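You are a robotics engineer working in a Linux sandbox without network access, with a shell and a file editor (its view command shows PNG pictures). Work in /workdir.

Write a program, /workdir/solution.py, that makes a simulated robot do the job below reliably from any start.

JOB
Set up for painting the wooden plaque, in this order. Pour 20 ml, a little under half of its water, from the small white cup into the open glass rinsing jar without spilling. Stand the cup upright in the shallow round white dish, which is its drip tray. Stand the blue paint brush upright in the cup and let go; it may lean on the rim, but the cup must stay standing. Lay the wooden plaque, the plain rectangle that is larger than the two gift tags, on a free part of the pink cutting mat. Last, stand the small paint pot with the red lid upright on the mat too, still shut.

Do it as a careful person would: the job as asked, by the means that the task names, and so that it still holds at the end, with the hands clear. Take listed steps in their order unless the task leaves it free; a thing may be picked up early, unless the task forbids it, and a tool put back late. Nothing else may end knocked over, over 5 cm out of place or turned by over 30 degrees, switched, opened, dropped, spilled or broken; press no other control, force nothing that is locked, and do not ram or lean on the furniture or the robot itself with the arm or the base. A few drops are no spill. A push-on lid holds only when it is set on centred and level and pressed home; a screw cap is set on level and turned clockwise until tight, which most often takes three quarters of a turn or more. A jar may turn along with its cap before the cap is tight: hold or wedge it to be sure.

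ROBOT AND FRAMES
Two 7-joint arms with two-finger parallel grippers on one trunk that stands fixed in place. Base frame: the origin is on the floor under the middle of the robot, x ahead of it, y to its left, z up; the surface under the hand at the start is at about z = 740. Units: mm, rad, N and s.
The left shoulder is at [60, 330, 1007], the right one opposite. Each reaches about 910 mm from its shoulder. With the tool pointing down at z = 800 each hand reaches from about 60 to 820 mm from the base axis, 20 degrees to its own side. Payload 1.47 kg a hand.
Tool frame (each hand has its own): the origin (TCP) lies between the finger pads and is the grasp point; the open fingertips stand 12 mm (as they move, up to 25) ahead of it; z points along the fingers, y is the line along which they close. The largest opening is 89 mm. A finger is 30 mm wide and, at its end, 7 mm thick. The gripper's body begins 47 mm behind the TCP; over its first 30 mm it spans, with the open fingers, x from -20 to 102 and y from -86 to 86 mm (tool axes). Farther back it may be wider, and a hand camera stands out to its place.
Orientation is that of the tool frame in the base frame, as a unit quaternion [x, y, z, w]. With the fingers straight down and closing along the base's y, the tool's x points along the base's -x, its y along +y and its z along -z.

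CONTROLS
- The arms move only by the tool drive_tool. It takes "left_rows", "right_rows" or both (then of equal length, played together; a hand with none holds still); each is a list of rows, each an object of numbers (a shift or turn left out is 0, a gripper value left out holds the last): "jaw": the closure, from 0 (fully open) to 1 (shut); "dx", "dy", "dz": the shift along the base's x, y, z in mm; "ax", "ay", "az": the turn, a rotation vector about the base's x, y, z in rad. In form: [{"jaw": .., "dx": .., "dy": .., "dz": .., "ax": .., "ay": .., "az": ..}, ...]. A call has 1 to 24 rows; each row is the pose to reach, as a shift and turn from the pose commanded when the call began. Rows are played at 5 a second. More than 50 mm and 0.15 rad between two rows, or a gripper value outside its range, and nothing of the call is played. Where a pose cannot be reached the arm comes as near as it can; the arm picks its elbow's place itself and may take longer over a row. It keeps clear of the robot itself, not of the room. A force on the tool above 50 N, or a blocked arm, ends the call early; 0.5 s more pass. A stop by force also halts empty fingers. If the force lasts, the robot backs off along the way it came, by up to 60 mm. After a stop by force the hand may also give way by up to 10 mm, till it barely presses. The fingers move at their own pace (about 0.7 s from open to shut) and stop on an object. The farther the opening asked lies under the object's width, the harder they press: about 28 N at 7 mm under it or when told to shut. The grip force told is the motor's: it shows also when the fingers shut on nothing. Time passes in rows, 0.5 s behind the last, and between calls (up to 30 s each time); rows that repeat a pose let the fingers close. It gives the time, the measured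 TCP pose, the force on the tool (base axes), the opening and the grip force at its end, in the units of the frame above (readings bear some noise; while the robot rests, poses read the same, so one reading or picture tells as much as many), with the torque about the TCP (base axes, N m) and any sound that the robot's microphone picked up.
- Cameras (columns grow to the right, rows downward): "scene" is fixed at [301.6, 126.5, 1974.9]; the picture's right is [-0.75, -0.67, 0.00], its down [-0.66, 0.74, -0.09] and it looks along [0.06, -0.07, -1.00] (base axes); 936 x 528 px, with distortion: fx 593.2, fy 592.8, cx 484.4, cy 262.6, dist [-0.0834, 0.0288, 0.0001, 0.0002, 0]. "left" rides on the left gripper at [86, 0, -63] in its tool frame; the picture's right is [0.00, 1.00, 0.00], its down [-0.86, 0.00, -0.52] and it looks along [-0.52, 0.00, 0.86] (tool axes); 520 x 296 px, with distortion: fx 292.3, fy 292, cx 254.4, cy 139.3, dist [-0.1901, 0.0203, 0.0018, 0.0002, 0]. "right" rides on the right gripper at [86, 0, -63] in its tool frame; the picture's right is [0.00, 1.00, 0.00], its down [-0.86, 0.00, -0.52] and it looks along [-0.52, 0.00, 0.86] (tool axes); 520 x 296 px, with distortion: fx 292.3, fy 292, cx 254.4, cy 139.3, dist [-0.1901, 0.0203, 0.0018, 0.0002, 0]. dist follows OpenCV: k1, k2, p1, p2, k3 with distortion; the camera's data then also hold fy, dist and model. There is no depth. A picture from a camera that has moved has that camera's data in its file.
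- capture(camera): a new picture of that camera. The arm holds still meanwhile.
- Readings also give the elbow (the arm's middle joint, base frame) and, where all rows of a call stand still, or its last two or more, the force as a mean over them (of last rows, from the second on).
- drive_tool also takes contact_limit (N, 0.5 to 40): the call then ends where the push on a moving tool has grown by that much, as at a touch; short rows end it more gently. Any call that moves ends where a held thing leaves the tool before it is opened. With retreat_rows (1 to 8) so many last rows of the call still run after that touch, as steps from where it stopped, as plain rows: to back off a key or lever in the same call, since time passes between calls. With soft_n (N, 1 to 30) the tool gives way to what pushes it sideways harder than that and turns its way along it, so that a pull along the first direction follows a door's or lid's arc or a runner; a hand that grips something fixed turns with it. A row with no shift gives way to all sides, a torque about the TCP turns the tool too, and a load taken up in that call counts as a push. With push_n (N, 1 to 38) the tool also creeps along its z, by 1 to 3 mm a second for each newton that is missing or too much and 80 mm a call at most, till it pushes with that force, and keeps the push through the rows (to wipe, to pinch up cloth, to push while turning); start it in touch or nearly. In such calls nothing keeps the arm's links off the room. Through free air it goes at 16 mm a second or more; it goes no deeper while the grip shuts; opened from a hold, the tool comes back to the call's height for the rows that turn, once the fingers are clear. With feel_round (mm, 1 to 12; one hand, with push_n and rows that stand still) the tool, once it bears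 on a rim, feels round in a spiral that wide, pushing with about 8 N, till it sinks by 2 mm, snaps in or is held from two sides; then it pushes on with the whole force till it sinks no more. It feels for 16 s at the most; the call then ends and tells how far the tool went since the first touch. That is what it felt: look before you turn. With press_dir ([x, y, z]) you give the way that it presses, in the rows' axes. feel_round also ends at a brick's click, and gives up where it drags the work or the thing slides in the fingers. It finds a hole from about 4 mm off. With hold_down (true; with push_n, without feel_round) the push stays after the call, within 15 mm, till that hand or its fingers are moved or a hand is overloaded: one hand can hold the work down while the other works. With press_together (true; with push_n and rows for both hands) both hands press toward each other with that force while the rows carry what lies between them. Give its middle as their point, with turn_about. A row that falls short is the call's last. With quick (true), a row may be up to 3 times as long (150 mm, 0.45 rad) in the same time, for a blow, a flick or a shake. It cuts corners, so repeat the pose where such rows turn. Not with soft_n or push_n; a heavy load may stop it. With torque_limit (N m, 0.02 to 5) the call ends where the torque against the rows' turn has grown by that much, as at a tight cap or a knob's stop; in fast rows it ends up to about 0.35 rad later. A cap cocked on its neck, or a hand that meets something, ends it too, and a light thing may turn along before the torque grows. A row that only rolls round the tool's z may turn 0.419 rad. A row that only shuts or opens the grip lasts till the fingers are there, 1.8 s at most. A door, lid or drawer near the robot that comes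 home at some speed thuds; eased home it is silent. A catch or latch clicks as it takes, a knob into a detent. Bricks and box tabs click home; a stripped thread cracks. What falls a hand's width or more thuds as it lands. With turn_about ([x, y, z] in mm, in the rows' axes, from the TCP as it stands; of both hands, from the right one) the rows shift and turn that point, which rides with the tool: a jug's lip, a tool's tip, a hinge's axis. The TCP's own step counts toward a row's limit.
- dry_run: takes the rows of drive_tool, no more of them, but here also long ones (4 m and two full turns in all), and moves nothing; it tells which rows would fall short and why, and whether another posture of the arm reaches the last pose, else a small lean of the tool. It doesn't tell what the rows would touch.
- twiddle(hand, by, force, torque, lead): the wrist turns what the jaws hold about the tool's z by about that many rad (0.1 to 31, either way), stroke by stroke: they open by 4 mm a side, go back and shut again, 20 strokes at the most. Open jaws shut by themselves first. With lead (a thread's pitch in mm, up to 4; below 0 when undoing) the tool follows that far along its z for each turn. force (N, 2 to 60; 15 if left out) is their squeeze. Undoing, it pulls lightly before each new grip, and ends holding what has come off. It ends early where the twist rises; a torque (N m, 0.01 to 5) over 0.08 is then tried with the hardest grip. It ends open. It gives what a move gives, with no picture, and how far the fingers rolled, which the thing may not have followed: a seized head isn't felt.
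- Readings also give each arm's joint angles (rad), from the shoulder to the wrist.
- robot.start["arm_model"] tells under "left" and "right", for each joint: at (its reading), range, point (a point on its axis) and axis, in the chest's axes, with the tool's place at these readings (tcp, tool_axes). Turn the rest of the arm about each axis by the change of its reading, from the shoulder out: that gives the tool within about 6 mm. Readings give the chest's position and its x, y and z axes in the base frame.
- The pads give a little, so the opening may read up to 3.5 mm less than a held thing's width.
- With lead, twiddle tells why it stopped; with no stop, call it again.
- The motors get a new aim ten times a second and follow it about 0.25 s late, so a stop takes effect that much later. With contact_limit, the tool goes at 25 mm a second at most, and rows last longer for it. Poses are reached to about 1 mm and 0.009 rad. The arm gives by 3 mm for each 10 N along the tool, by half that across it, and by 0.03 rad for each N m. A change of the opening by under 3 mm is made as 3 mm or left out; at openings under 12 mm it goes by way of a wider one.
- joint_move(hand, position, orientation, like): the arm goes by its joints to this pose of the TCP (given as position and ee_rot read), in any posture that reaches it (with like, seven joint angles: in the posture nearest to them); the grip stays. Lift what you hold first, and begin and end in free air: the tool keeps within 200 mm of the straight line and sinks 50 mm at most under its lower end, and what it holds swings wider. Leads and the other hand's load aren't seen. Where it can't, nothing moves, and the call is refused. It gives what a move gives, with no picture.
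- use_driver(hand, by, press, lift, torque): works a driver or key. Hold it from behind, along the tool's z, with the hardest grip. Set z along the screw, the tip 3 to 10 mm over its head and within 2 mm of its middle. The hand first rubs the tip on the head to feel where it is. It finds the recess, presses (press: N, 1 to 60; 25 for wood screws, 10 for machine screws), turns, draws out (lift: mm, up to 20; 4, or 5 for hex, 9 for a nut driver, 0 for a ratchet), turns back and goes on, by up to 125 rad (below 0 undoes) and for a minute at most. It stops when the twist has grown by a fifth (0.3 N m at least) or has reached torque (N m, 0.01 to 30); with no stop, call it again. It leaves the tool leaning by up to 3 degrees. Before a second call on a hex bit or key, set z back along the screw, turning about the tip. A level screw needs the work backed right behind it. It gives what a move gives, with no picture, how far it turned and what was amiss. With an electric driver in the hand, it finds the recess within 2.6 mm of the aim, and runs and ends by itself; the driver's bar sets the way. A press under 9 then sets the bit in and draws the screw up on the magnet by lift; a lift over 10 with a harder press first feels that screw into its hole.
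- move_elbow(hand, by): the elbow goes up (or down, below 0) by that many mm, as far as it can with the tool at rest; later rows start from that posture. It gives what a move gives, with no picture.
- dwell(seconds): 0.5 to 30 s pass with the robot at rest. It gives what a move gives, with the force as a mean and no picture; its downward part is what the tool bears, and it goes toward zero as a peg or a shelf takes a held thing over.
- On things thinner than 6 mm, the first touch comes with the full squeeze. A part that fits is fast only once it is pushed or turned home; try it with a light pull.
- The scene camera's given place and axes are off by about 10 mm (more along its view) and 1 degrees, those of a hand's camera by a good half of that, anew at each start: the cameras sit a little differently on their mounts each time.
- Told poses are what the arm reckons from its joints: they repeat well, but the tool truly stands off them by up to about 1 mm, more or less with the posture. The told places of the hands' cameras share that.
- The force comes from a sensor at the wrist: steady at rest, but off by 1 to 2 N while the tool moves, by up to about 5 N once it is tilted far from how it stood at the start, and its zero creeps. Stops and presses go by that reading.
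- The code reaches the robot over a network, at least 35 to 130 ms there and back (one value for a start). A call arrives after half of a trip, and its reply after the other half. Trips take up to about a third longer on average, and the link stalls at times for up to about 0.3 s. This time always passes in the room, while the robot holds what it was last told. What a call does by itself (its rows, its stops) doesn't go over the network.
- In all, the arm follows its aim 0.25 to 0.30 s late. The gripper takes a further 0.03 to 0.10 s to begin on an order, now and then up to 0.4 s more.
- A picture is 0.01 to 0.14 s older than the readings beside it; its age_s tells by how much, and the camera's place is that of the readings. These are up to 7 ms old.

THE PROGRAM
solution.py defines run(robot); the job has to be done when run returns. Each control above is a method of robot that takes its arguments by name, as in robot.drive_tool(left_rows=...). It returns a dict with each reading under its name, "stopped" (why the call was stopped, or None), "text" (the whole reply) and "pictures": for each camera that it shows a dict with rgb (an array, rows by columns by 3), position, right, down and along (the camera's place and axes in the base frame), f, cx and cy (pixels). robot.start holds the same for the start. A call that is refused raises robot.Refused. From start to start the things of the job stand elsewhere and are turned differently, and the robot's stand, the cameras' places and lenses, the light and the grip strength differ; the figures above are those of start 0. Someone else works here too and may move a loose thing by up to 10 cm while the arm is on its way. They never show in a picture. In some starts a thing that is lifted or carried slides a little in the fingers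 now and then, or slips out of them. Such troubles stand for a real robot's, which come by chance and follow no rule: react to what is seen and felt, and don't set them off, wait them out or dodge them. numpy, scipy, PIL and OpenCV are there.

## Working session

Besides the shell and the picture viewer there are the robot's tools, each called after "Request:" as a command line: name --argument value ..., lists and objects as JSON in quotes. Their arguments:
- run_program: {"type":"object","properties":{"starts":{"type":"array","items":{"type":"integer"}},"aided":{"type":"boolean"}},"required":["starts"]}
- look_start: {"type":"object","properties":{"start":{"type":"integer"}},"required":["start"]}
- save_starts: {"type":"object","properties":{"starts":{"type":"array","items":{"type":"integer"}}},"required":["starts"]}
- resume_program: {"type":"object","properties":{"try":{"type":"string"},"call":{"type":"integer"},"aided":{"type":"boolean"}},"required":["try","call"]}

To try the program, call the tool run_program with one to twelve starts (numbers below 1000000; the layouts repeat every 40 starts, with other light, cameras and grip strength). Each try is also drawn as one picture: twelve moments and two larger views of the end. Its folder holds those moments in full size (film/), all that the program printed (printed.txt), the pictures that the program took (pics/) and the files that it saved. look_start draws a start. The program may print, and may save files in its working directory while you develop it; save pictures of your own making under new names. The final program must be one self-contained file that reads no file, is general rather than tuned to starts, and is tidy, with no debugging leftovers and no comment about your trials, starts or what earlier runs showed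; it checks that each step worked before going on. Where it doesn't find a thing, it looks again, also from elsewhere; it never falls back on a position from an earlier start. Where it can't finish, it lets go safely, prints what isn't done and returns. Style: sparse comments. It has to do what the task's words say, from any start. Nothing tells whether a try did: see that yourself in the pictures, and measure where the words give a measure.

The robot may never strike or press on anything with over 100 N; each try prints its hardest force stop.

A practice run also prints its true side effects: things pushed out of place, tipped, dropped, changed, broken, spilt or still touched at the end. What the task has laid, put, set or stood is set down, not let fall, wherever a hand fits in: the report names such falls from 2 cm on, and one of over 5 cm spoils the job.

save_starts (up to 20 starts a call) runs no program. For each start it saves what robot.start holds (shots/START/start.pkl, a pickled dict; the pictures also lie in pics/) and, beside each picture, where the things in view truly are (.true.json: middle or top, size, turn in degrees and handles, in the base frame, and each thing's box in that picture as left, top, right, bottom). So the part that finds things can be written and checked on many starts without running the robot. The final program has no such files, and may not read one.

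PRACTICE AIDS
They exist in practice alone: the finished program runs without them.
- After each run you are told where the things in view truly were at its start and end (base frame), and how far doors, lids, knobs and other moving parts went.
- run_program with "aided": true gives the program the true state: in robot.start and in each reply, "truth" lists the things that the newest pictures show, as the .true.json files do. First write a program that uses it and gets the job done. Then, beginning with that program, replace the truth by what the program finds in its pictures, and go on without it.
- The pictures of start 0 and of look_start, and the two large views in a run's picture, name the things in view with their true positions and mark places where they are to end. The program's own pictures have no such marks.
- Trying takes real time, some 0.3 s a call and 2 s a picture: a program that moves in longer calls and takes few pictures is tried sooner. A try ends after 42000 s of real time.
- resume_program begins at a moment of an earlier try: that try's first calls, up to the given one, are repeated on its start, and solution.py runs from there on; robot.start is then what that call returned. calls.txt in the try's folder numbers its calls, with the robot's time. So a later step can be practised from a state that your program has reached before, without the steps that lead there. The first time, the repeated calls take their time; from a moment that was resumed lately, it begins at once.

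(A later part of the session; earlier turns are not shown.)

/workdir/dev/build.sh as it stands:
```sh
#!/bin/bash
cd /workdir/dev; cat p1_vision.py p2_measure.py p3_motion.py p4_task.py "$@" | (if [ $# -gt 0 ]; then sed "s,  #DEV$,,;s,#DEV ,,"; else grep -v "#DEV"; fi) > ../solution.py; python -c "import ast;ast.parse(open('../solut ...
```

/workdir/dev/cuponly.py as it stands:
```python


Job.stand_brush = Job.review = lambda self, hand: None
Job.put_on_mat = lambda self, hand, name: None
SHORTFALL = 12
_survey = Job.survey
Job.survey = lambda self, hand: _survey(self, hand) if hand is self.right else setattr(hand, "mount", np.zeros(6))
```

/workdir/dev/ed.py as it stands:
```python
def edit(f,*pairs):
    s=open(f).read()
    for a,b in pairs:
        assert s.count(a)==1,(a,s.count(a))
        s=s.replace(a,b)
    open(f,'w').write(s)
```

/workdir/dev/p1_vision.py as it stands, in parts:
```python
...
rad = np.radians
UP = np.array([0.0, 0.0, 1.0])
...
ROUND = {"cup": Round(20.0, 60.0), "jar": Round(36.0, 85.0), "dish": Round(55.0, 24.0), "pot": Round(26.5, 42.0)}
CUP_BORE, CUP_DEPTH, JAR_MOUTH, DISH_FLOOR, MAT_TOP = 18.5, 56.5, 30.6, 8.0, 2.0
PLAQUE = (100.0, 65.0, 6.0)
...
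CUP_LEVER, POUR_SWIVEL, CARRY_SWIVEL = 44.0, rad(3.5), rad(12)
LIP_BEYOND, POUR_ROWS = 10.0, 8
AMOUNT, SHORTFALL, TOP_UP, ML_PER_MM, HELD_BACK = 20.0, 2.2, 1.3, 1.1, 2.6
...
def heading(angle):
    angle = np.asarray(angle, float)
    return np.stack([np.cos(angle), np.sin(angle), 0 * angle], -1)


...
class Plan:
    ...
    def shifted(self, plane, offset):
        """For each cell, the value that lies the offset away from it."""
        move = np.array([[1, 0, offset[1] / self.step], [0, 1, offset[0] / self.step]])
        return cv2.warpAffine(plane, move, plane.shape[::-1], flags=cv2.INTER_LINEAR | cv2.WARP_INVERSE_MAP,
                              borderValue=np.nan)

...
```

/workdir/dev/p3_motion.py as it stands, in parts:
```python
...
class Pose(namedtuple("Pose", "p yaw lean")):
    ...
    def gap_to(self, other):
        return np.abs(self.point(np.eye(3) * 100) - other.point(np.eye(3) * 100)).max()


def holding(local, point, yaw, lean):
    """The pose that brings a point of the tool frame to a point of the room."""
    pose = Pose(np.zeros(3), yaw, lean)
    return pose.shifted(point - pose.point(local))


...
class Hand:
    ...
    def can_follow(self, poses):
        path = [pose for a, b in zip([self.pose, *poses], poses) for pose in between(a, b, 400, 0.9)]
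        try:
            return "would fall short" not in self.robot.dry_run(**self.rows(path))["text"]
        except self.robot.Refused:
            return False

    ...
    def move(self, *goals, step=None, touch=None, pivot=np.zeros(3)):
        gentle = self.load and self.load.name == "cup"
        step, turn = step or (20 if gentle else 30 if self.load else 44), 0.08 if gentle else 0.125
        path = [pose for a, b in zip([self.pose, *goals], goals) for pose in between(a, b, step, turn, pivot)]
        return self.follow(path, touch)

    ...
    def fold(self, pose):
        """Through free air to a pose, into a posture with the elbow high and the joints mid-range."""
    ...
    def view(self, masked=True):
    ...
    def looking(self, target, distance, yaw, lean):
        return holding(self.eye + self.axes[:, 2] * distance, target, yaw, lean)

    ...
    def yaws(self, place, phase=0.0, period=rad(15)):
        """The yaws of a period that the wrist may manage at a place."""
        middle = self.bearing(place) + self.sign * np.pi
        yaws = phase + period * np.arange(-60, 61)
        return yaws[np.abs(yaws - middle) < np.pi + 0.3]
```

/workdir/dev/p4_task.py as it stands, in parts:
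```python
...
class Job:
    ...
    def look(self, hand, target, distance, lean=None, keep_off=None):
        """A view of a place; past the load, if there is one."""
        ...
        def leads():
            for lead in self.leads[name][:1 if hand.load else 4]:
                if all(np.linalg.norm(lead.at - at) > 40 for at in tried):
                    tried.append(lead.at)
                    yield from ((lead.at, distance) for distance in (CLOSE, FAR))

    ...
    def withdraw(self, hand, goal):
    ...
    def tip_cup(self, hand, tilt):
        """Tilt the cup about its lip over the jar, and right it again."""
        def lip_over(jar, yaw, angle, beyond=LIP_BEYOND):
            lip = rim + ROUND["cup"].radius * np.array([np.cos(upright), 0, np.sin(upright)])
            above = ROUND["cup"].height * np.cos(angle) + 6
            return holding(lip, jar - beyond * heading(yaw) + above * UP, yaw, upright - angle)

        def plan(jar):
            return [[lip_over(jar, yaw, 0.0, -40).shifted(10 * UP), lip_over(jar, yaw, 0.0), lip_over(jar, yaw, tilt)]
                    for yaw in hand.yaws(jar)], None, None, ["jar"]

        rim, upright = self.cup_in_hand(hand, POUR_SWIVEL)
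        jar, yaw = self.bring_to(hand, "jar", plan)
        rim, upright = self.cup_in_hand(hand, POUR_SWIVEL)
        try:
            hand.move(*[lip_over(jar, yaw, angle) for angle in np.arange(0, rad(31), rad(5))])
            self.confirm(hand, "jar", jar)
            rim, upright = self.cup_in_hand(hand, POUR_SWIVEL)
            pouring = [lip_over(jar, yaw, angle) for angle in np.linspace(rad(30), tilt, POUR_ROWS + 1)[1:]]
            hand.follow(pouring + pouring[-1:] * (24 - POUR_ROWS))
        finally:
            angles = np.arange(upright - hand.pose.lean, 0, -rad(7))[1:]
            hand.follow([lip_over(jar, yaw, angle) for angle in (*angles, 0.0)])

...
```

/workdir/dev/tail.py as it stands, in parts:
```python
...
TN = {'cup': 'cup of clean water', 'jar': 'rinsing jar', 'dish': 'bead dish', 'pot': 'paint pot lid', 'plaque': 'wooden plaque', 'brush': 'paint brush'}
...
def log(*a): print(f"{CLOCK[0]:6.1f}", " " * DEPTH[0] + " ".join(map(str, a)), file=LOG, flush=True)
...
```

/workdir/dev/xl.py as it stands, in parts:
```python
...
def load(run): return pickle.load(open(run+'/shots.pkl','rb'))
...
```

View /tmp/m.png

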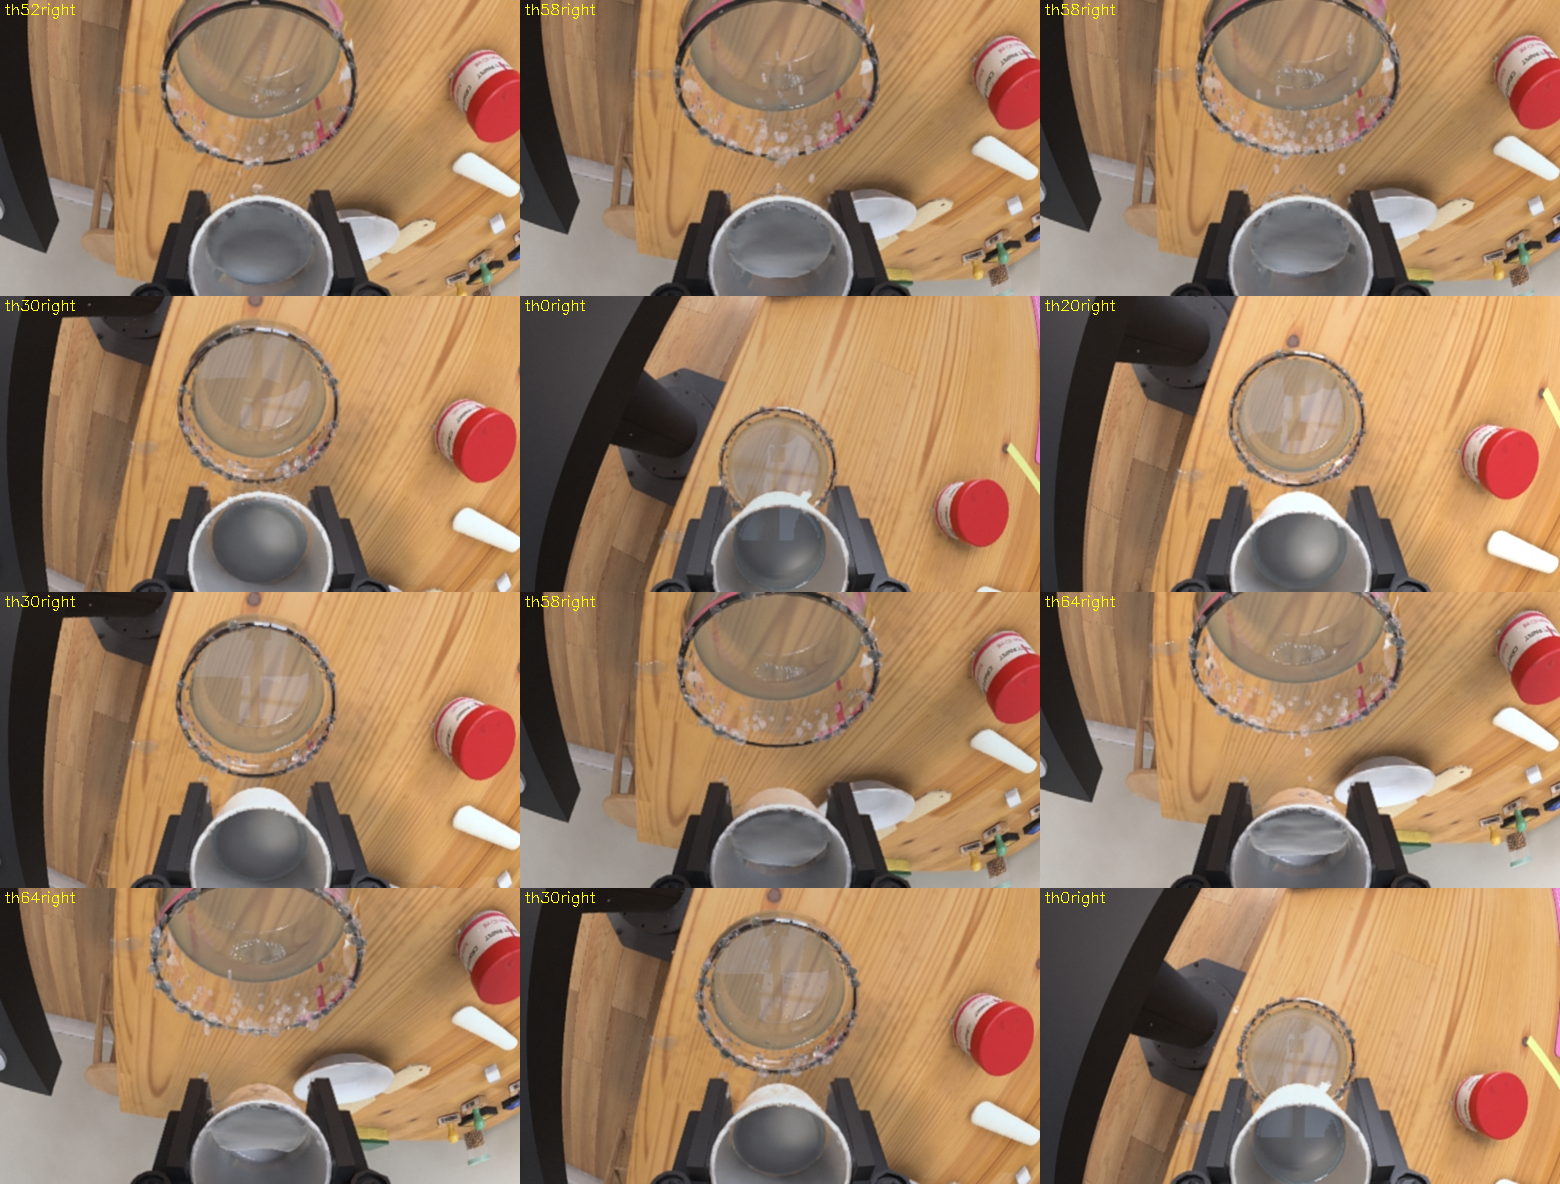

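```bash
cd /workdir/dev; cat > watch.py <<'E'


# dev: film the pour from the side
_follow = Hand.follow
JOB = []
_tip = Job.tip_cup
def tip(self, hand, tilt):
    JOB[:] = [self]; _tip(self, hand, tilt); JOB.clear()
    self.withdraw(self.left, self.left.rest)
Job.tip_cup = tip
def follow(self, path, touch=None):
    if JOB and self.side == "right" and len(path) == 24 and path[-1] is path[-2]:
        job = JOB[0]; L = job.left; jar = job.leads["jar"][0].at
        L.fold(L.ready)
        done = False
        for lean in (-48, -40, -30):
          for yaw in L.yaws(jar, self.pose.yaw + np.pi / 2, np.pi):
            pose = L.looking(jar + 10 * UP, 215, yaw, rad(lean))
            if not done and pose.p[1] > jar[1] and L.can_follow([pose.shifted(120 * UP), pose]):
                L.move(pose.shifted(120 * UP), pose); done = True
        n = next(k for k, p in enumerate(path) if p is path[-1]) + 1
        L.view()
        _follow(self, path[:n])
        for _ in range(11): L.view()
        _follow(self, path[n:n + 6])
        if done: L.move(L.pose.shifted(170 * UP))
        return False
    return _follow(self, path, touch)
Hand.follow = follow
E
./build.sh cuponly.py watch.py tail.py
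```

```text
(no output)
```

Request:
run_program --starts '[0,1]' --aided true

```text
start 0: the program ran to its end; ended at 112 s after 98 calls; force stops 0; side effects: none; picture: runs/027_start0/film.png
truly, at the start (base frame, mm): cup of clean water middle [316.0, -384.0, 770.0], turned 141.0 degrees; rinsing jar middle [350.0, -24.0, 782.0], turned 100.0 degrees; bead dish middle [520.0, -200.0, 752.0], turned -90.0 degrees; paint brush middle [360.0, 177.0, 745.0], turned -148.0 degrees; water cup top [316.0, -384.0, 744.0], turned 141.0 degrees; wooden plaque middle [391.0, 422.0, 743.0], turned 37.0 degrees; pink cutting mat top [750.0, 300.0, 742.0], turned -90.0 degrees; paint pot middle [510.0, 0.0, 760.0], turned -90.0 degrees; paint pot lid middle [510.0, 0.0, 776.0], turned -90.0 degrees; wooden gift tag middle [615.0, -200.0, 741.0], turned -96.0 degrees; wooden gift tag middle [610.0, -295.0, 741.0], turned -85.0 degrees; paper folding stick middle [635.0, -75.0, 743.0], turned -4.0 degrees; paper strip middle [650.0, 36.0, 740.0], its own corners [[552.0, 72.0, 740.0], [745.0, -10.0, 740.0], [749.0, -1.0, 740.0], [556.0, 81.0, 740.0]], 100% lying open; glue stick cap middle [755.0, -65.0, 816.0], turned -90.0 degrees
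truly, at the end (base frame, mm): cup of clean water middle [520.0, -201.0, 778.0], turned 142.0 degrees; rinsing jar middle [350.0, -24.0, 782.0], turned 100.0 degrees; bead dish middle [520.0, -200.0, 752.0], turned -90.0 degrees; paint brush middle [360.0, 177.0, 745.0], turned -148.0 degrees; wooden plaque middle [391.0, 422.0, 743.0], turned 37.0 degrees; pink cutting mat top [750.0, 300.0, 742.0], turned -90.0 degrees
Done; about 18.5 ml poured.

start 1: the program ran to its end; ended at 151 s after 135 calls; force stops 0; side effects: none; picture: runs/027_start1/film.png
truly, at the start (base frame, mm): cup of clean water middle [392.0, -383.0, 770.0], turned -157.0 degrees; rinsing jar middle [266.0, -26.0, 782.0], turned 114.0 degrees; bead dish middle [457.0, -273.0, 752.0], turned -91.0 degrees; paint brush middle [396.0, 71.0, 745.0], turned 5.0 degrees; water cup top [392.0, -383.0, 744.0], turned -157.0 degrees; wooden plaque middle [468.0, 259.0, 743.0], turned 154.0 degrees; pink cutting mat top [700.0, 300.0, 742.0], turned -90.0 degrees; paint pot middle [460.0, 0.0, 760.0], turned -90.0 degrees; paint pot lid middle [460.0, 0.0, 776.0], turned -90.0 degrees; wooden gift tag middle [565.0, -200.0, 741.0], turned -96.0 degrees; paper strip middle [600.0, 36.0, 740.0], its own corners [[502.0, 72.0, 740.0], [695.0, -10.0, 740.0], [699.0, -1.0, 740.0], [506.0, 81.0, 740.0]], 100% lying open; wooden gift tag middle [560.0, -295.0, 741.0], turned -85.0 degrees; paper folding stick middle [585.0, -75.0, 743.0], turned -4.0 degrees; glue stick cap middle [705.0, -65.0, 816.0], turned -90.0 degrees; glue stick middle [705.0, -65.0, 778.0], turned -90.0 degrees; eraser middle [700.0, -140.0, 745.0], turned -22.0 degrees
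truly, at the end (base frame, mm): cup of clean water middle [456.0, -273.0, 778.0], turned -99.0 degrees; rinsing jar middle [266.0, -26.0, 782.0], turned 114.0 degrees; bead dish middle [457.0, -273.0, 752.0], turned -91.0 degrees; paint brush middle [396.0, 71.0, 745.0], turned 5.0 degrees; water cup top [456.0, -273.0, 752.0], turned -99.0 degrees; wooden plaque middle [468.0, 259.0, 743.0], turned 154.0 degrees; pink cutting mat top [700.0, 300.0, 742.0], turned -90.0 degrees
Setback: the cup slipped out of the fingers
Done; about 19.5 ml poured.
```

```bash
cd /workdir/dev; cat > side.py <<'E'
import sys,pickle,numpy as np,cv2
ims=[]
for run in sys.argv[1:]:
    S=pickle.load(open(f'/workdir/runs/{run}/shots.pkl','rb'))
    L=[s for s in S if s['cam']=='left']
    for k,s in enumerate(L[:12]):
        if k in (0,1,2,3,5,7,9,11):
            im=cv2.resize(s['pic']['rgb'][50:220,170:340,::-1],None,fx=2.3,fy=2.3,interpolation=cv2.INTER_CUBIC); cv2.putText(im,f"{run} {k}",(4,14),0,.5,(0,255,255),1); ims.append(im)
while len(ims)%4: ims.append(ims[0]*0)
cv2.imwrite('/tmp/m.png',np.vstack([np.hstack(ims[i:i+4]) for i in range(0,len(ims),4)]))
E
python side.py 027_start0 027_start1
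```

```text
(no output)
```

View /tmp/m.png

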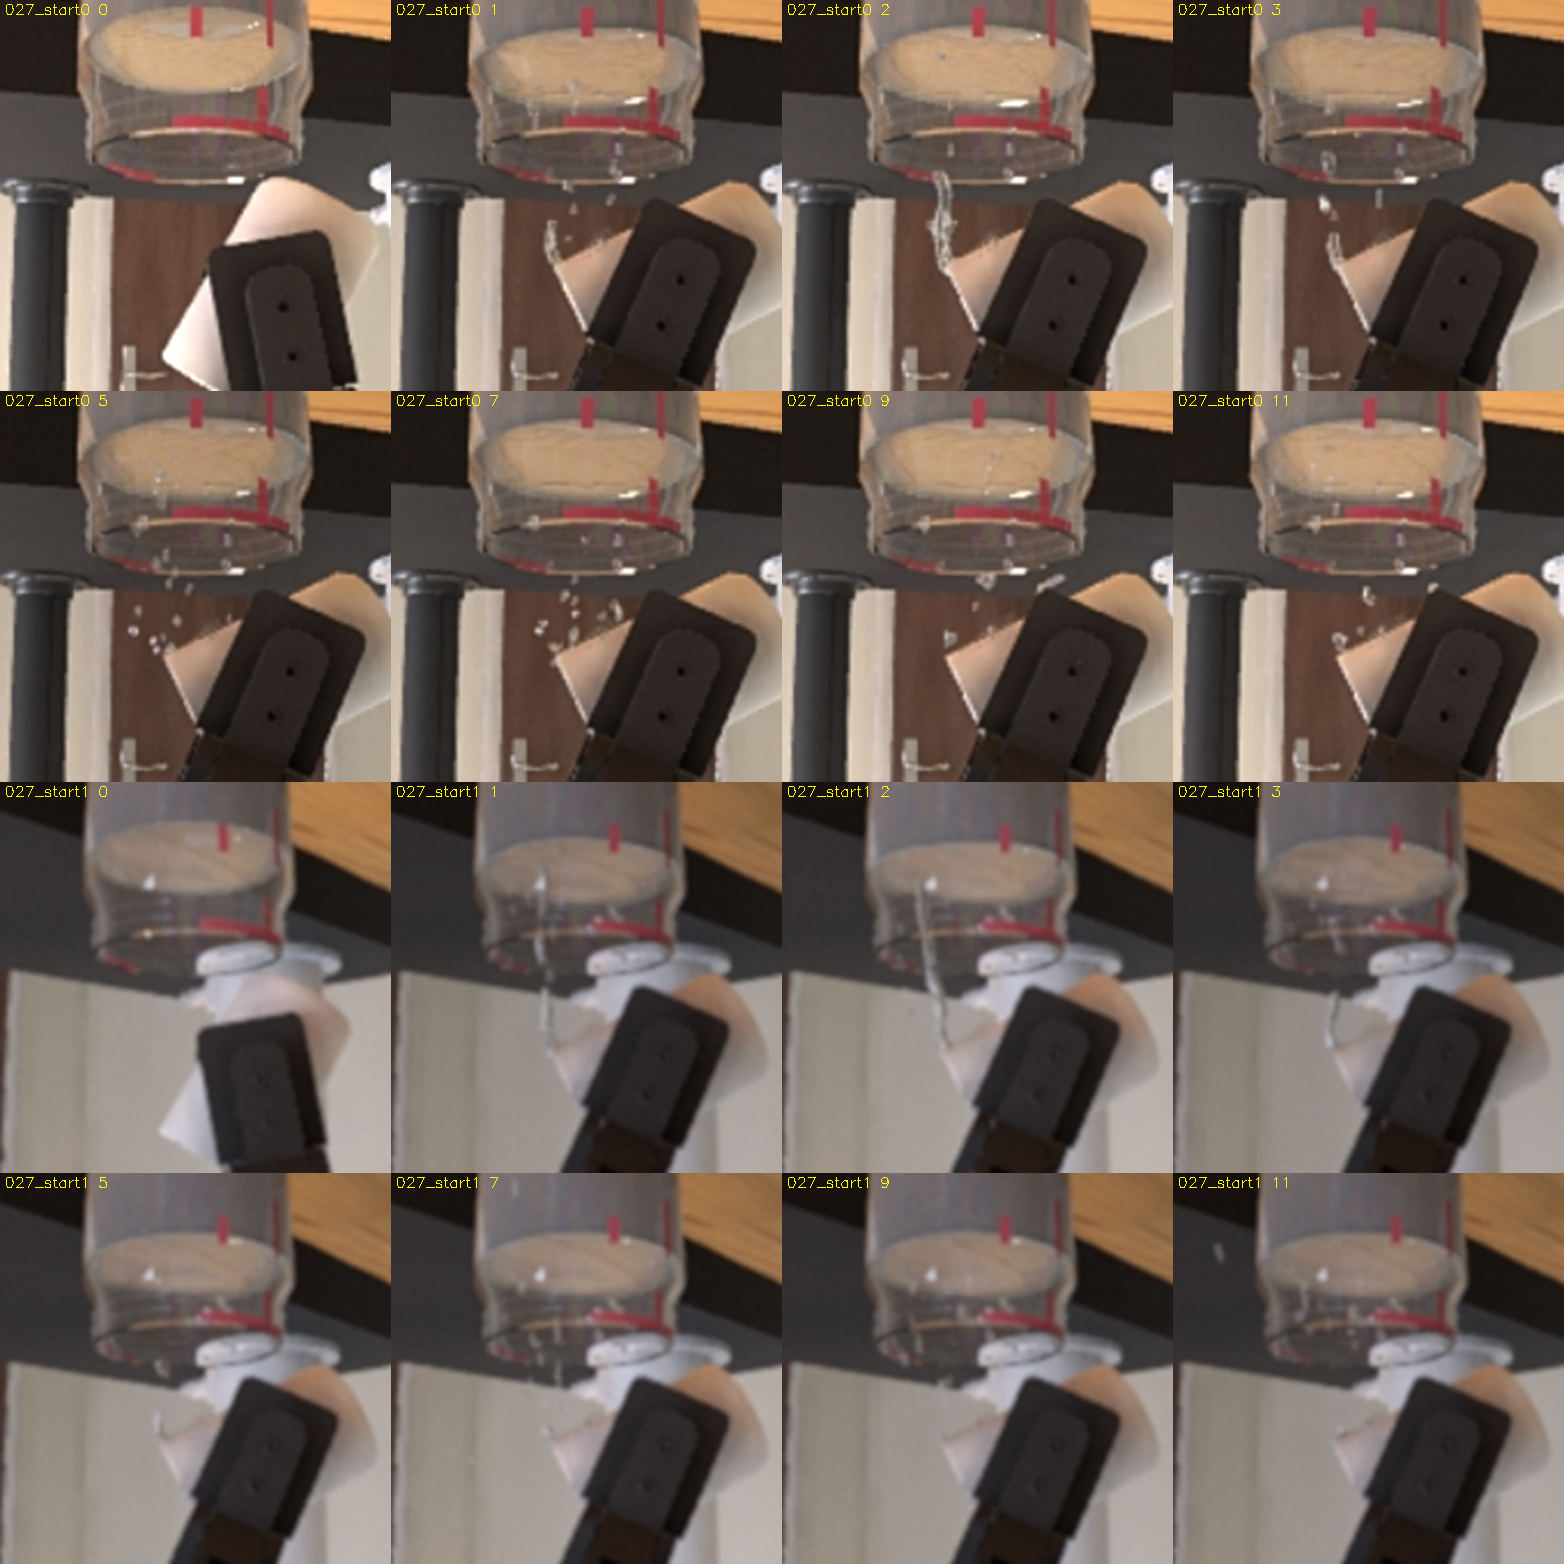

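```bash
cd /workdir/dev; cp p4_task.py p4_run026.bak; python - <<'E'
from ed import edit
edit('p4_task.py',
('''        """Tilt the cup about its lip over the jar, and right it again."""
        def lip_over(jar, yaw, angle, beyond=LIP_BEYOND):
            lip = rim + ROUND["cup"].radius * np.array([np.cos(upright), 0, np.sin(upright)])
            above = ROUND["cup"].height * np.cos(angle) + 6
            return holding(lip, jar - beyond * heading(yaw) + above * UP, yaw, upright - angle)

        def plan(jar):
            return [[lip_over(jar, yaw, 0.0, -40).shifted(10 * UP), lip_over(jar, yaw, 0.0), lip_over(jar, yaw, tilt)]
                    for yaw in hand.yaws(jar)], None, None, ["jar"]
''','''        """Tilt the cup about its lip, low over the middle of the jar, and right it again.
        The last drops run back along the cup, so the lip moves forward for them."""
        def lip_over(jar, yaw, angle, beyond=0.0):
            lip = rim + ROUND["cup"].radius * np.array([np.cos(upright), 0, np.sin(upright)])
            wall = min(ROUND["cup"].height, (JAR_NECK + beyond) / max(np.sin(angle), 0.1))
            return holding(lip, jar - beyond * heading(yaw) + (wall * np.cos(angle) + 6) * UP, yaw, upright - angle)

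        def plan(jar):
            return [[lip_over(jar + 40 * heading(yaw) + 10 * UP, yaw, 0.0), lip_over(jar, yaw, 0.0),
                     lip_over(jar, yaw, tilt)] for yaw in hand.yaws(jar)], None, None, ["jar"]
'''),
('''            pouring = [lip_over(jar, yaw, angle) for angle in np.linspace(rad(30), tilt, POUR_ROWS + 1)[1:]]
            hand.follow(pouring + pouring[-1:] * (24 - POUR_ROWS))
''','''            hand.follow([lip_over(jar, yaw, np.interp(row, (0, POUR_ROWS), (rad(30), tilt)),
                                  np.interp(row - POUR_ROWS, (0, 4), (0, DRIP_ROOM))) for row in range(1, 25)])
'''),
('''lip_over(jar, yaw, angle) for angle in (*angles, 0.0)''','''lip_over(jar, yaw, angle, DRIP_ROOM) for angle in (*angles, 0.0)'''))
edit('p1_vision.py',
('CUP_BORE, CUP_DEPTH, JAR_MOUTH, DISH_FLOOR, MAT_TOP = 18.5, 56.5, 30.6, 8.0, 2.0','CUP_BORE, CUP_DEPTH, JAR_MOUTH, JAR_NECK, DISH_FLOOR, MAT_TOP = 18.5, 56.5, 30.6, 33.0, 8.0, 2.0'),
('LIP_BEYOND, POUR_ROWS = 10.0, 8','DRIP_ROOM, POUR_ROWS = 9.0, 8'))
E
cat > hold.py <<'E'


# dev: a picture at the end of the hold, and one of the jar's surroundings afterwards
_follow = Hand.follow
def follow(self, path, touch=None):
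    r = _follow(self, path, touch)
    if len(path) == 24 and path[-1].gap_to(path[-5]) < 0.01:
        self.view(); t = next(t for t in SHOTS[-1]["truth"] if t["name"] == TN["cup"]); log("HOLD", t["tilt"], t["centre"], t["foot_top_z"], "%.2f" % np.degrees(self.pose.lean))
    return r
Hand.follow = follow
_pas = Job.pour_and_stand
def pas(self, hand):
    _pas(self, hand)
    at = self.leads["jar"][0].at - 85 * UP
    self.look(hand, at, 230, rad(28)); log("AFTER")
Job.pour_and_stand = pas
E
./build.sh cuponly.py hold.py tail.py
```

```text
(no output)
```

Request:
run_program --starts '[55,2,19,16,42,18]' --aided true

```text
start 55: the program ran to its end; ended at 109 s after 87 calls; force stops 0; side effects: none; picture: runs/028_start55/film.png
truly, at the start (base frame, mm): cup of clean water middle [198.0, -16.0, 770.0], turned 96.0 degrees; rinsing jar middle [226.0, -213.0, 782.0], turned -140.0 degrees; bead dish middle [386.0, -203.0, 752.0], turned 33.0 degrees; paint brush middle [267.0, 90.0, 745.0], turned -151.0 degrees; water cup top [198.0, -16.0, 744.0], turned 96.0 degrees; wooden plaque middle [386.0, 378.0, 743.0], turned -176.0 degrees; pink cutting mat top [650.0, 350.0, 742.0], turned -90.0 degrees; paint pot middle [410.0, 50.0, 760.0], turned -90.0 degrees; glue stick cap middle [655.0, -15.0, 816.0], turned -90.0 degrees; paint pot lid middle [410.0, 50.0, 776.0], turned -90.0 degrees; paper folding stick middle [535.0, -25.0, 743.0], turned -4.0 degrees; wooden gift tag middle [515.0, -150.0, 741.0], turned -96.0 degrees; glue stick middle [655.0, -15.0, 778.0], turned -90.0 degrees; eraser middle [650.0, -90.0, 745.0], turned -22.0 degrees; wooden gift tag middle [510.0, -245.0, 741.0], turned -85.0 degrees; paper strip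 middle [550.0, 86.0, 740.0], its own corners [[452.0, 122.0, 740.0], [645.0, 40.0, 740.0], [649.0, 49.0, 740.0], [456.0, 131.0, 740.0]], 100% lying open
truly, at the end (base frame, mm): cup of clean water middle [385.0, -203.0, 778.0], turned 89.0 degrees; rinsing jar middle [226.0, -213.0, 782.0], turned -139.0 degrees; bead dish middle [386.0, -203.0, 752.0], turned 33.0 degrees; paint brush middle [267.0, 90.0, 745.0], turned -151.0 degrees; water cup top [385.0, -203.0, 752.0], turned 89.0 degrees; wooden plaque middle [386.0, 378.0, 743.0], turned -176.0 degrees; pink cutting mat top [650.0, 350.0, 742.0], turned -90.0 degrees; paint pot middle [410.0, 50.0, 760.0], turned -90.0 degrees
Done; about 21.3 ml poured.

start 2: the program ran to its end; ended at 104 s after 84 calls; force stops 0; side effects: none; picture: runs/028_start2/film.png
truly, at the start (base frame, mm): cup of clean water middle [372.0, -347.0, 770.0], turned 160.0 degrees; rinsing jar middle [247.0, -26.0, 782.0], turned -59.0 degrees; bead dish middle [332.0, -225.0, 752.0], turned 136.0 degrees; paint brush middle [218.0, 167.0, 745.0], turned 84.0 degrees; water cup top [372.0, -347.0, 744.0], turned 160.0 degrees; wooden plaque middle [320.0, 115.0, 743.0], turned -120.0 degrees; pink cutting mat top [650.0, 350.0, 742.0], turned -90.0 degrees; paint pot middle [410.0, 50.0, 760.0], turned -90.0 degrees; paint pot lid middle [410.0, 50.0, 776.0], turned -90.0 degrees; wooden gift tag middle [510.0, -245.0, 741.0], turned -85.0 degrees; wooden gift tag middle [515.0, -150.0, 741.0], turned -96.0 degrees; paper strip middle [550.0, 86.0, 740.0], its own corners [[452.0, 122.0, 740.0], [645.0, 40.0, 740.0], [649.0, 49.0, 740.0], [456.0, 131.0, 740.0]], 100% lying open; green-backed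 scouring sponge middle [630.0, -375.0, 756.0]; paper folding stick middle [535.0, -25.0, 743.0], turned -4.0 degrees; glue stick cap middle [655.0, -15.0, 816.0], turned -90.0 degrees
truly, at the end (base frame, mm): cup of clean water middle [331.0, -224.0, 778.0], turned 175.0 degrees; rinsing jar middle [247.0, -26.0, 782.0], turned -59.0 degrees; bead dish middle [332.0, -225.0, 752.0], turned 136.0 degrees; paint brush middle [218.0, 167.0, 745.0], turned 84.0 degrees; water cup top [331.0, -224.0, 752.0], turned 175.0 degrees; wooden plaque middle [320.0, 115.0, 743.0], turned -120.0 degrees; pink cutting mat top [650.0, 350.0, 742.0], turned -90.0 degrees; paint pot middle [410.0, 50.0, 760.0], turned -90.0 degrees
Done; about 21.9 ml poured.

start 19: the program ran to its end; ended at 105 s after 84 calls; force stops 0; side effects: none; picture: runs/028_start19/film.png
truly, at the start (base frame, mm): cup of clean water middle [282.0, -367.0, 770.0], turned 162.0 degrees; rinsing jar middle [255.0, -191.0, 782.0], turned 73.0 degrees; bead dish middle [404.0, -295.0, 752.0], turned -129.0 degrees; paint brush middle [261.0, 135.0, 745.0], turned -108.0 degrees; water cup top [282.0, -367.0, 744.0], turned 162.0 degrees; wooden plaque middle [352.0, 315.0, 743.0], turned -179.0 degrees; pink cutting mat top [650.0, 300.0, 742.0], turned -90.0 degrees; paint pot middle [410.0, 0.0, 760.0], turned -90.0 degrees; paint pot lid middle [410.0, 0.0, 776.0], turned -90.0 degrees; wooden gift tag middle [510.0, -295.0, 741.0], turned -85.0 degrees; wooden gift tag middle [515.0, -200.0, 741.0], turned -96.0 degrees; paper folding stick middle [535.0, -75.0, 743.0], turned -4.0 degrees; glue stick cap middle [655.0, -65.0, 816.0], turned -90.0 degrees; paper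 strip middle [550.0, 36.0, 740.0], its own corners [[452.0, 72.0, 740.0], [645.0, -10.0, 740.0], [649.0, -1.0, 740.0], [456.0, 81.0, 740.0]], 100% lying open; eraser middle [650.0, -140.0, 745.0], turned -22.0 degrees; green-backed scouring sponge middle [630.0, -425.0, 756.0]
truly, at the end (base frame, mm): cup of clean water middle [403.0, -295.0, 778.0], turned 175.0 degrees; rinsing jar middle [255.0, -191.0, 782.0], turned 73.0 degrees; bead dish middle [404.0, -295.0, 752.0], turned -129.0 degrees; paint brush middle [261.0, 135.0, 745.0], turned -108.0 degrees; water cup top [403.0, -295.0, 752.0], turned 175.0 degrees; wooden plaque middle [352.0, 315.0, 743.0], turned -179.0 degrees; pink cutting mat top [650.0, 300.0, 742.0], turned -90.0 degrees; paint pot middle [410.0, 0.0, 760.0], turned -90.0 degrees; perforated card middle [545.0, 735.0, 742.0], its own corners [[467.0, 832.0, 740.0], [474.0, 632.0, 740.0], [624.0, 638.0, 740.0], [617.0, 837.0, 740.0]], 100% lying open
Done; about 20.2 ml poured.

start 16: the program ran to its end; ended at 104 s after 84 calls; force stops 0; side effects: none; picture: runs/028_start16/film.png
truly, at the start (base frame, mm): cup of clean water middle [394.0, -418.0, 770.0], turned 82.0 degrees; rinsing jar middle [314.0, -122.0, 782.0], turned -20.0 degrees; bead dish middle [470.0, -200.0, 752.0], turned -90.0 degrees; paint brush middle [322.0, 219.0, 745.0], turned -9.0 degrees; water cup top [394.0, -418.0, 744.0], turned 82.0 degrees; wooden plaque middle [471.0, 238.0, 743.0], turned -108.0 degrees; pink cutting mat top [700.0, 300.0, 742.0], turned -90.0 degrees; paint pot middle [460.0, 0.0, 760.0], turned -90.0 degrees; paint pot lid middle [460.0, 0.0, 776.0], turned -90.0 degrees; wooden gift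 tag middle [565.0, -200.0, 741.0], turned -96.0 degrees; paper folding stick middle [585.0, -75.0, 743.0], turned -4.0 degrees
truly, at the end (base frame, mm): cup of clean water middle [471.0, -200.0, 778.0], turned 82.0 degrees; rinsing jar middle [314.0, -122.0, 782.0], turned -20.0 degrees; bead dish middle [470.0, -200.0, 752.0], turned -90.0 degrees; paint brush middle [322.0, 219.0, 745.0], turned -9.0 degrees; water cup top [471.0, -200.0, 752.0], turned 82.0 degrees; wooden plaque middle [471.0, 238.0, 743.0], turned -108.0 degrees; pink cutting mat top [700.0, 300.0, 742.0], turned -90.0 degrees; paint pot middle [460.0, 0.0, 760.0], turned -90.0 degrees
Done; about 21.1 ml poured.

start 42: the program ran to its end; ended at 104 s after 84 calls; force stops 0; side effects: none; picture: runs/028_start42/film.png
truly, at the start (base frame, mm): cup of clean water middle [372.0, -347.0, 770.0], turned 160.0 degrees; rinsing jar middle [247.0, -26.0, 782.0], turned -59.0 degrees; bead dish middle [332.0, -225.0, 752.0], turned 136.0 degrees; paint brush middle [218.0, 167.0, 745.0], turned 84.0 degrees; water cup top [372.0, -347.0, 744.0], turned 160.0 degrees; wooden plaque middle [320.0, 115.0, 743.0], turned -120.0 degrees; pink cutting mat top [650.0, 350.0, 742.0], turned -90.0 degrees; paint pot middle [410.0, 50.0, 760.0], turned -90.0 degrees; paint pot lid middle [410.0, 50.0, 776.0], turned -90.0 degrees; wooden gift tag middle [515.0, -150.0, 741.0], turned -96.0 degrees; wooden gift tag middle [510.0, -245.0, 741.0], turned -85.0 degrees; paper strip middle [550.0, 86.0, 740.0], its own corners [[452.0, 122.0, 740.0], [645.0, 40.0, 740.0], [649.0, 49.0, 740.0], [456.0, 131.0, 740.0]], 100% lying open; glue stick cap middle [655.0, -15.0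, 816.0], turned -90.0 degrees
truly, at the end (base frame, mm): cup of clean water middle [332.0, -225.0, 778.0], turned 173.0 degrees; rinsing jar middle [247.0, -26.0, 782.0], turned -59.0 degrees; bead dish middle [332.0, -225.0, 752.0], turned 136.0 degrees; paint brush middle [218.0, 167.0, 745.0], turned 84.0 degrees; water cup top [332.0, -225.0, 752.0], turned 173.0 degrees; wooden plaque middle [320.0, 115.0, 743.0], turned -120.0 degrees; pink cutting mat top [650.0, 350.0, 742.0], turned -90.0 degrees; paint pot middle [410.0, 50.0, 760.0], turned -90.0 degrees
Done; about 16.8 ml poured.

start 18: the program ran to its end; ended at 108 s after 84 calls; force stops 0; side effects: none; picture: runs/028_start18/film.png
truly, at the start (base frame, mm): cup of clean water middle [215.0, -49.0, 770.0], turned -7.0 degrees; rinsing jar middle [239.0, -236.0, 782.0], turned -32.0 degrees; bead dish middle [420.0, -200.0, 752.0], turned -90.0 degrees; paint brush middle [284.0, 51.0, 745.0], turned 157.0 degrees; water cup top [215.0, -49.0, 744.0], turned -7.0 degrees; wooden plaque middle [234.0, 245.0, 743.0], turned 157.0 degrees; pink cutting mat top [650.0, 300.0, 742.0], turned -90.0 degrees; paint pot middle [410.0, 0.0, 760.0], turned -90.0 degrees; paint pot lid middle [410.0, 0.0, 776.0], turned -90.0 degrees; wooden gift tag middle [515.0, -200.0, 741.0], turned -96.0 degrees; wooden gift tag middle [510.0, -295.0, 741.0], turned -85.0 degrees; paper folding stick middle [535.0, -75.0, 743.0], turned -4.0 degrees; glue stick cap middle [655.0, -65.0, 816.0], turned -90.0 degrees
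truly, at the end (base frame, mm): cup of clean water middle [419.0, -201.0, 778.0], turned -11.0 degrees; rinsing jar middle [239.0, -236.0, 782.0], turned -32.0 degrees; bead dish middle [420.0, -200.0, 752.0], turned -90.0 degrees; paint brush middle [284.0, 51.0, 745.0], turned 157.0 degrees; water cup top [419.0, -201.0, 752.0], turned -11.0 degrees; wooden plaque middle [234.0, 245.0, 743.0], turned 157.0 degrees; pink cutting mat top [650.0, 300.0, 742.0], turned -90.0 degrees; paint pot middle [410.0, 0.0, 760.0], turned -90.0 degrees; perforated card middle [545.0, 735.0, 742.0], its own corners [[467.0, 832.0, 740.0], [474.0, 633.0, 740.0], [623.0, 638.0, 740.0], [616.0, 837.0, 740.0]], 100% lying open
Done; about 19.4 ml poured.
```

```bash
cd /workdir/dev; for d in ../runs/028*; do echo $d $(grep -h "HOLD\|tilt_to\|< read_level" $d/log.txt | cut -c8-70 | sed 's/S(.*//'); done; cat > after2.py <<'E'
import sys,glob,pickle,re,numpy as np,cv2
ims=[]
for d in sorted(sum((glob.glob('/workdir/runs/'+p) for p in sys.argv[1:]),[])):
    S=pickle.load(open(d+'/shots.pkl','rb'))
    for s in S:
        if s['tag'].startswith('follow/') or s['tag']=='look/pas':
            im=s['pic']['rgb'][:,60:460,::-1].copy(); cv2.putText(im,d.split('/')[-1].replace('start',''),(2,12),0,.45,(0,255,255),1); ims.append(im)
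c=4
while len(ims)%c: ims.append(ims[0]*0)
cv2.imwrite('/tmp/m.png',np.vstack([np.hstack(ims[i:i+c]) for i in range(0,len(ims),c)]))
E
python after2.py '028*'
```

```text
../runs/028_start16 < read_level = [16.10 tilt_to_leave = 1.13 HOLD 64 [321.0, -148.0, 856.0] [820.0, 893.0] -24.37 < read_level = [35.26
../runs/028_start18 < read_level = [16.01 tilt_to_leave = 1.12 HOLD 65 [258.0, -256.0, 857.0] [819.0, 895.0] -23.88 < read_level = [33.65
../runs/028_start19 < read_level = [16.14 tilt_to_leave = 1.13 HOLD 64 [269.0, -215.0, 856.0] [818.0, 894.0] -24.50 < read_level = [34.47
../runs/028_start2 < read_level = [16.34 tilt_to_leave = 1.13 HOLD 65 [260.0, -51.0, 856.0] [818.0, 894.0] -24.72 < read_level = [36.23
../runs/028_start42 < read_level = [15.71 tilt_to_leave = 1.12 HOLD 64 [260.0, -50.0, 857.0] [818.0, 895.0] -25.77 < read_level = [31.01
../runs/028_start55 < read_level = [16.13 tilt_to_leave = 1.13 HOLD 65 [245.0, -233.0, 856.0] [818.0, 894.0] -24.82 < read_level = [35.47
```

View /tmp/m.png

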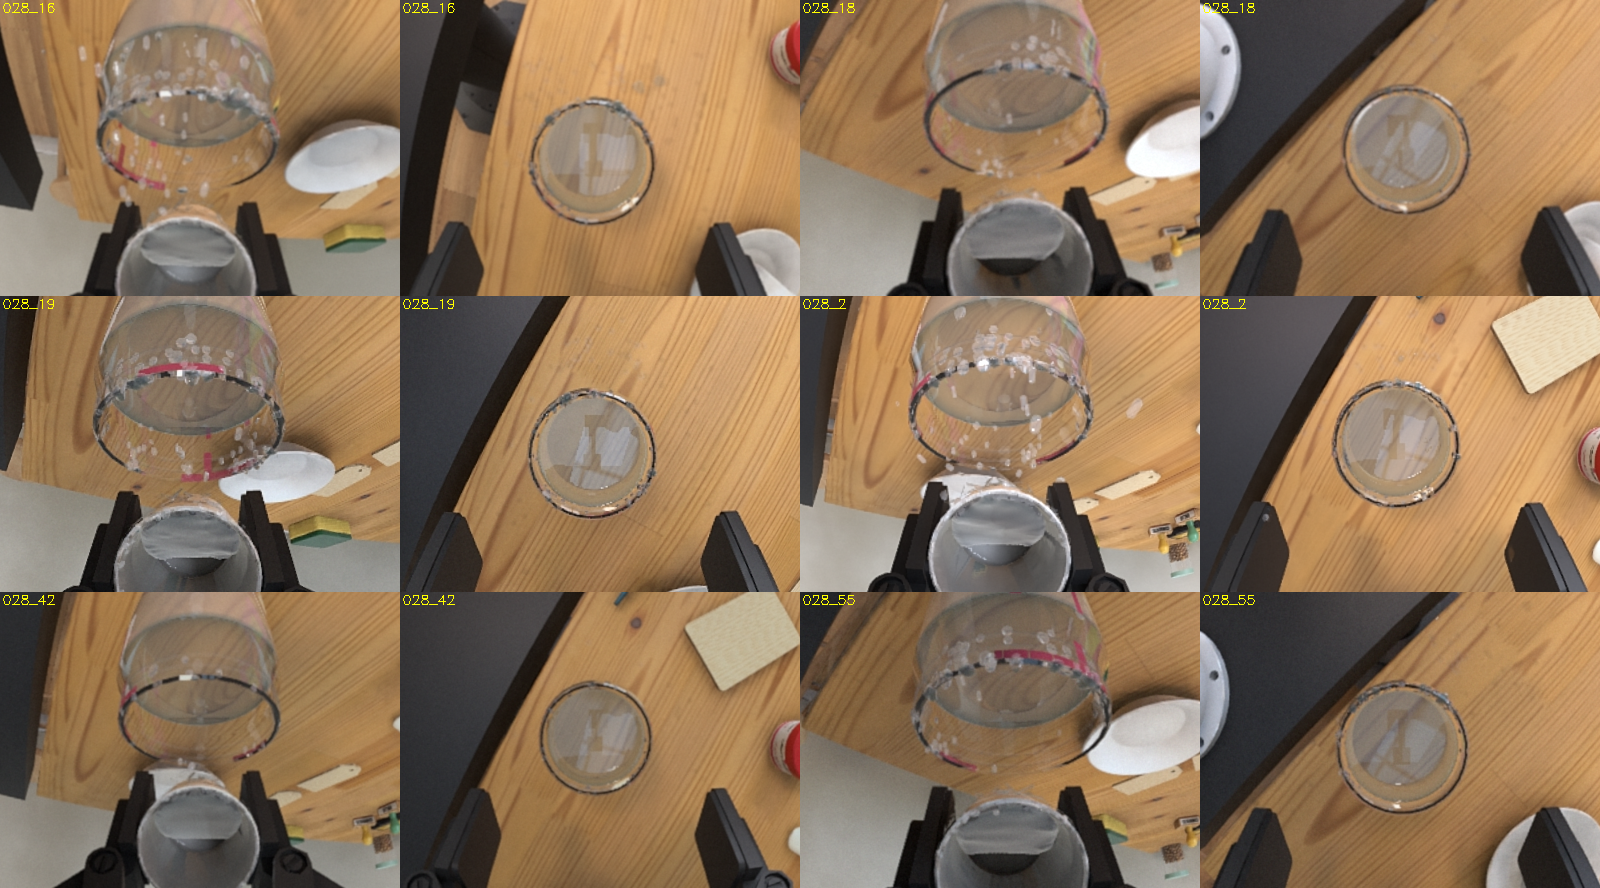

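```bash
cd /workdir/dev; python - <<'E'
from ed import edit
edit('p4_task.py',
('''            hand.follow([lip_over(jar, yaw, np.interp(row, (0, POUR_ROWS), (rad(30), tilt)),
                                  np.interp(row - POUR_ROWS, (0, 4), (0, DRIP_ROOM))) for row in range(1, 25)])
''','''            rows = np.arange(POUR_ROWS[-1]) + 1
            angles, beyonds = (np.interp(rows, POUR_ROWS, course)
                               for course in ((rad(30), tilt, tilt, rad(30)), (0, 0, DRIP_ROOM, DRIP_ROOM)))
            hand.follow([lip_over(jar, yaw, angle, beyond) for angle, beyond in zip(angles, beyonds)])
'''))
edit('p1_vision.py',
('DRIP_ROOM, POUR_ROWS = 9.0, 8','DRIP_ROOM, POUR_ROWS = 7.0, (0, 9, 13, 19)'))
E
cat > hold.py <<'E'


# dev: a picture of the jar's surroundings afterwards
_follow = Hand.follow
def follow(self, path, touch=None):
    r = _follow(self, path, touch)
    if self.load and self.load.name == "cup" and min(p.lean for p in path) < -0.2:
        self.view(); t = next(t for t in SHOTS[-1]["truth"] if t["name"] == TN["cup"]); log("HOLD", t["tilt"], "%.2f" % np.degrees(self.pose.lean))
    return r
Hand.follow = follow
_pas = Job.pour_and_stand
def pas(self, hand):
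    _pas(self, hand)
    at = self.leads["jar"][0].at - 85 * UP
    self.look(hand, at, 230, rad(28)); log("AFTER")
Job.pour_and_stand = pas
E
./build.sh cuponly.py hold.py tail.py
```

```text
(no output)
```

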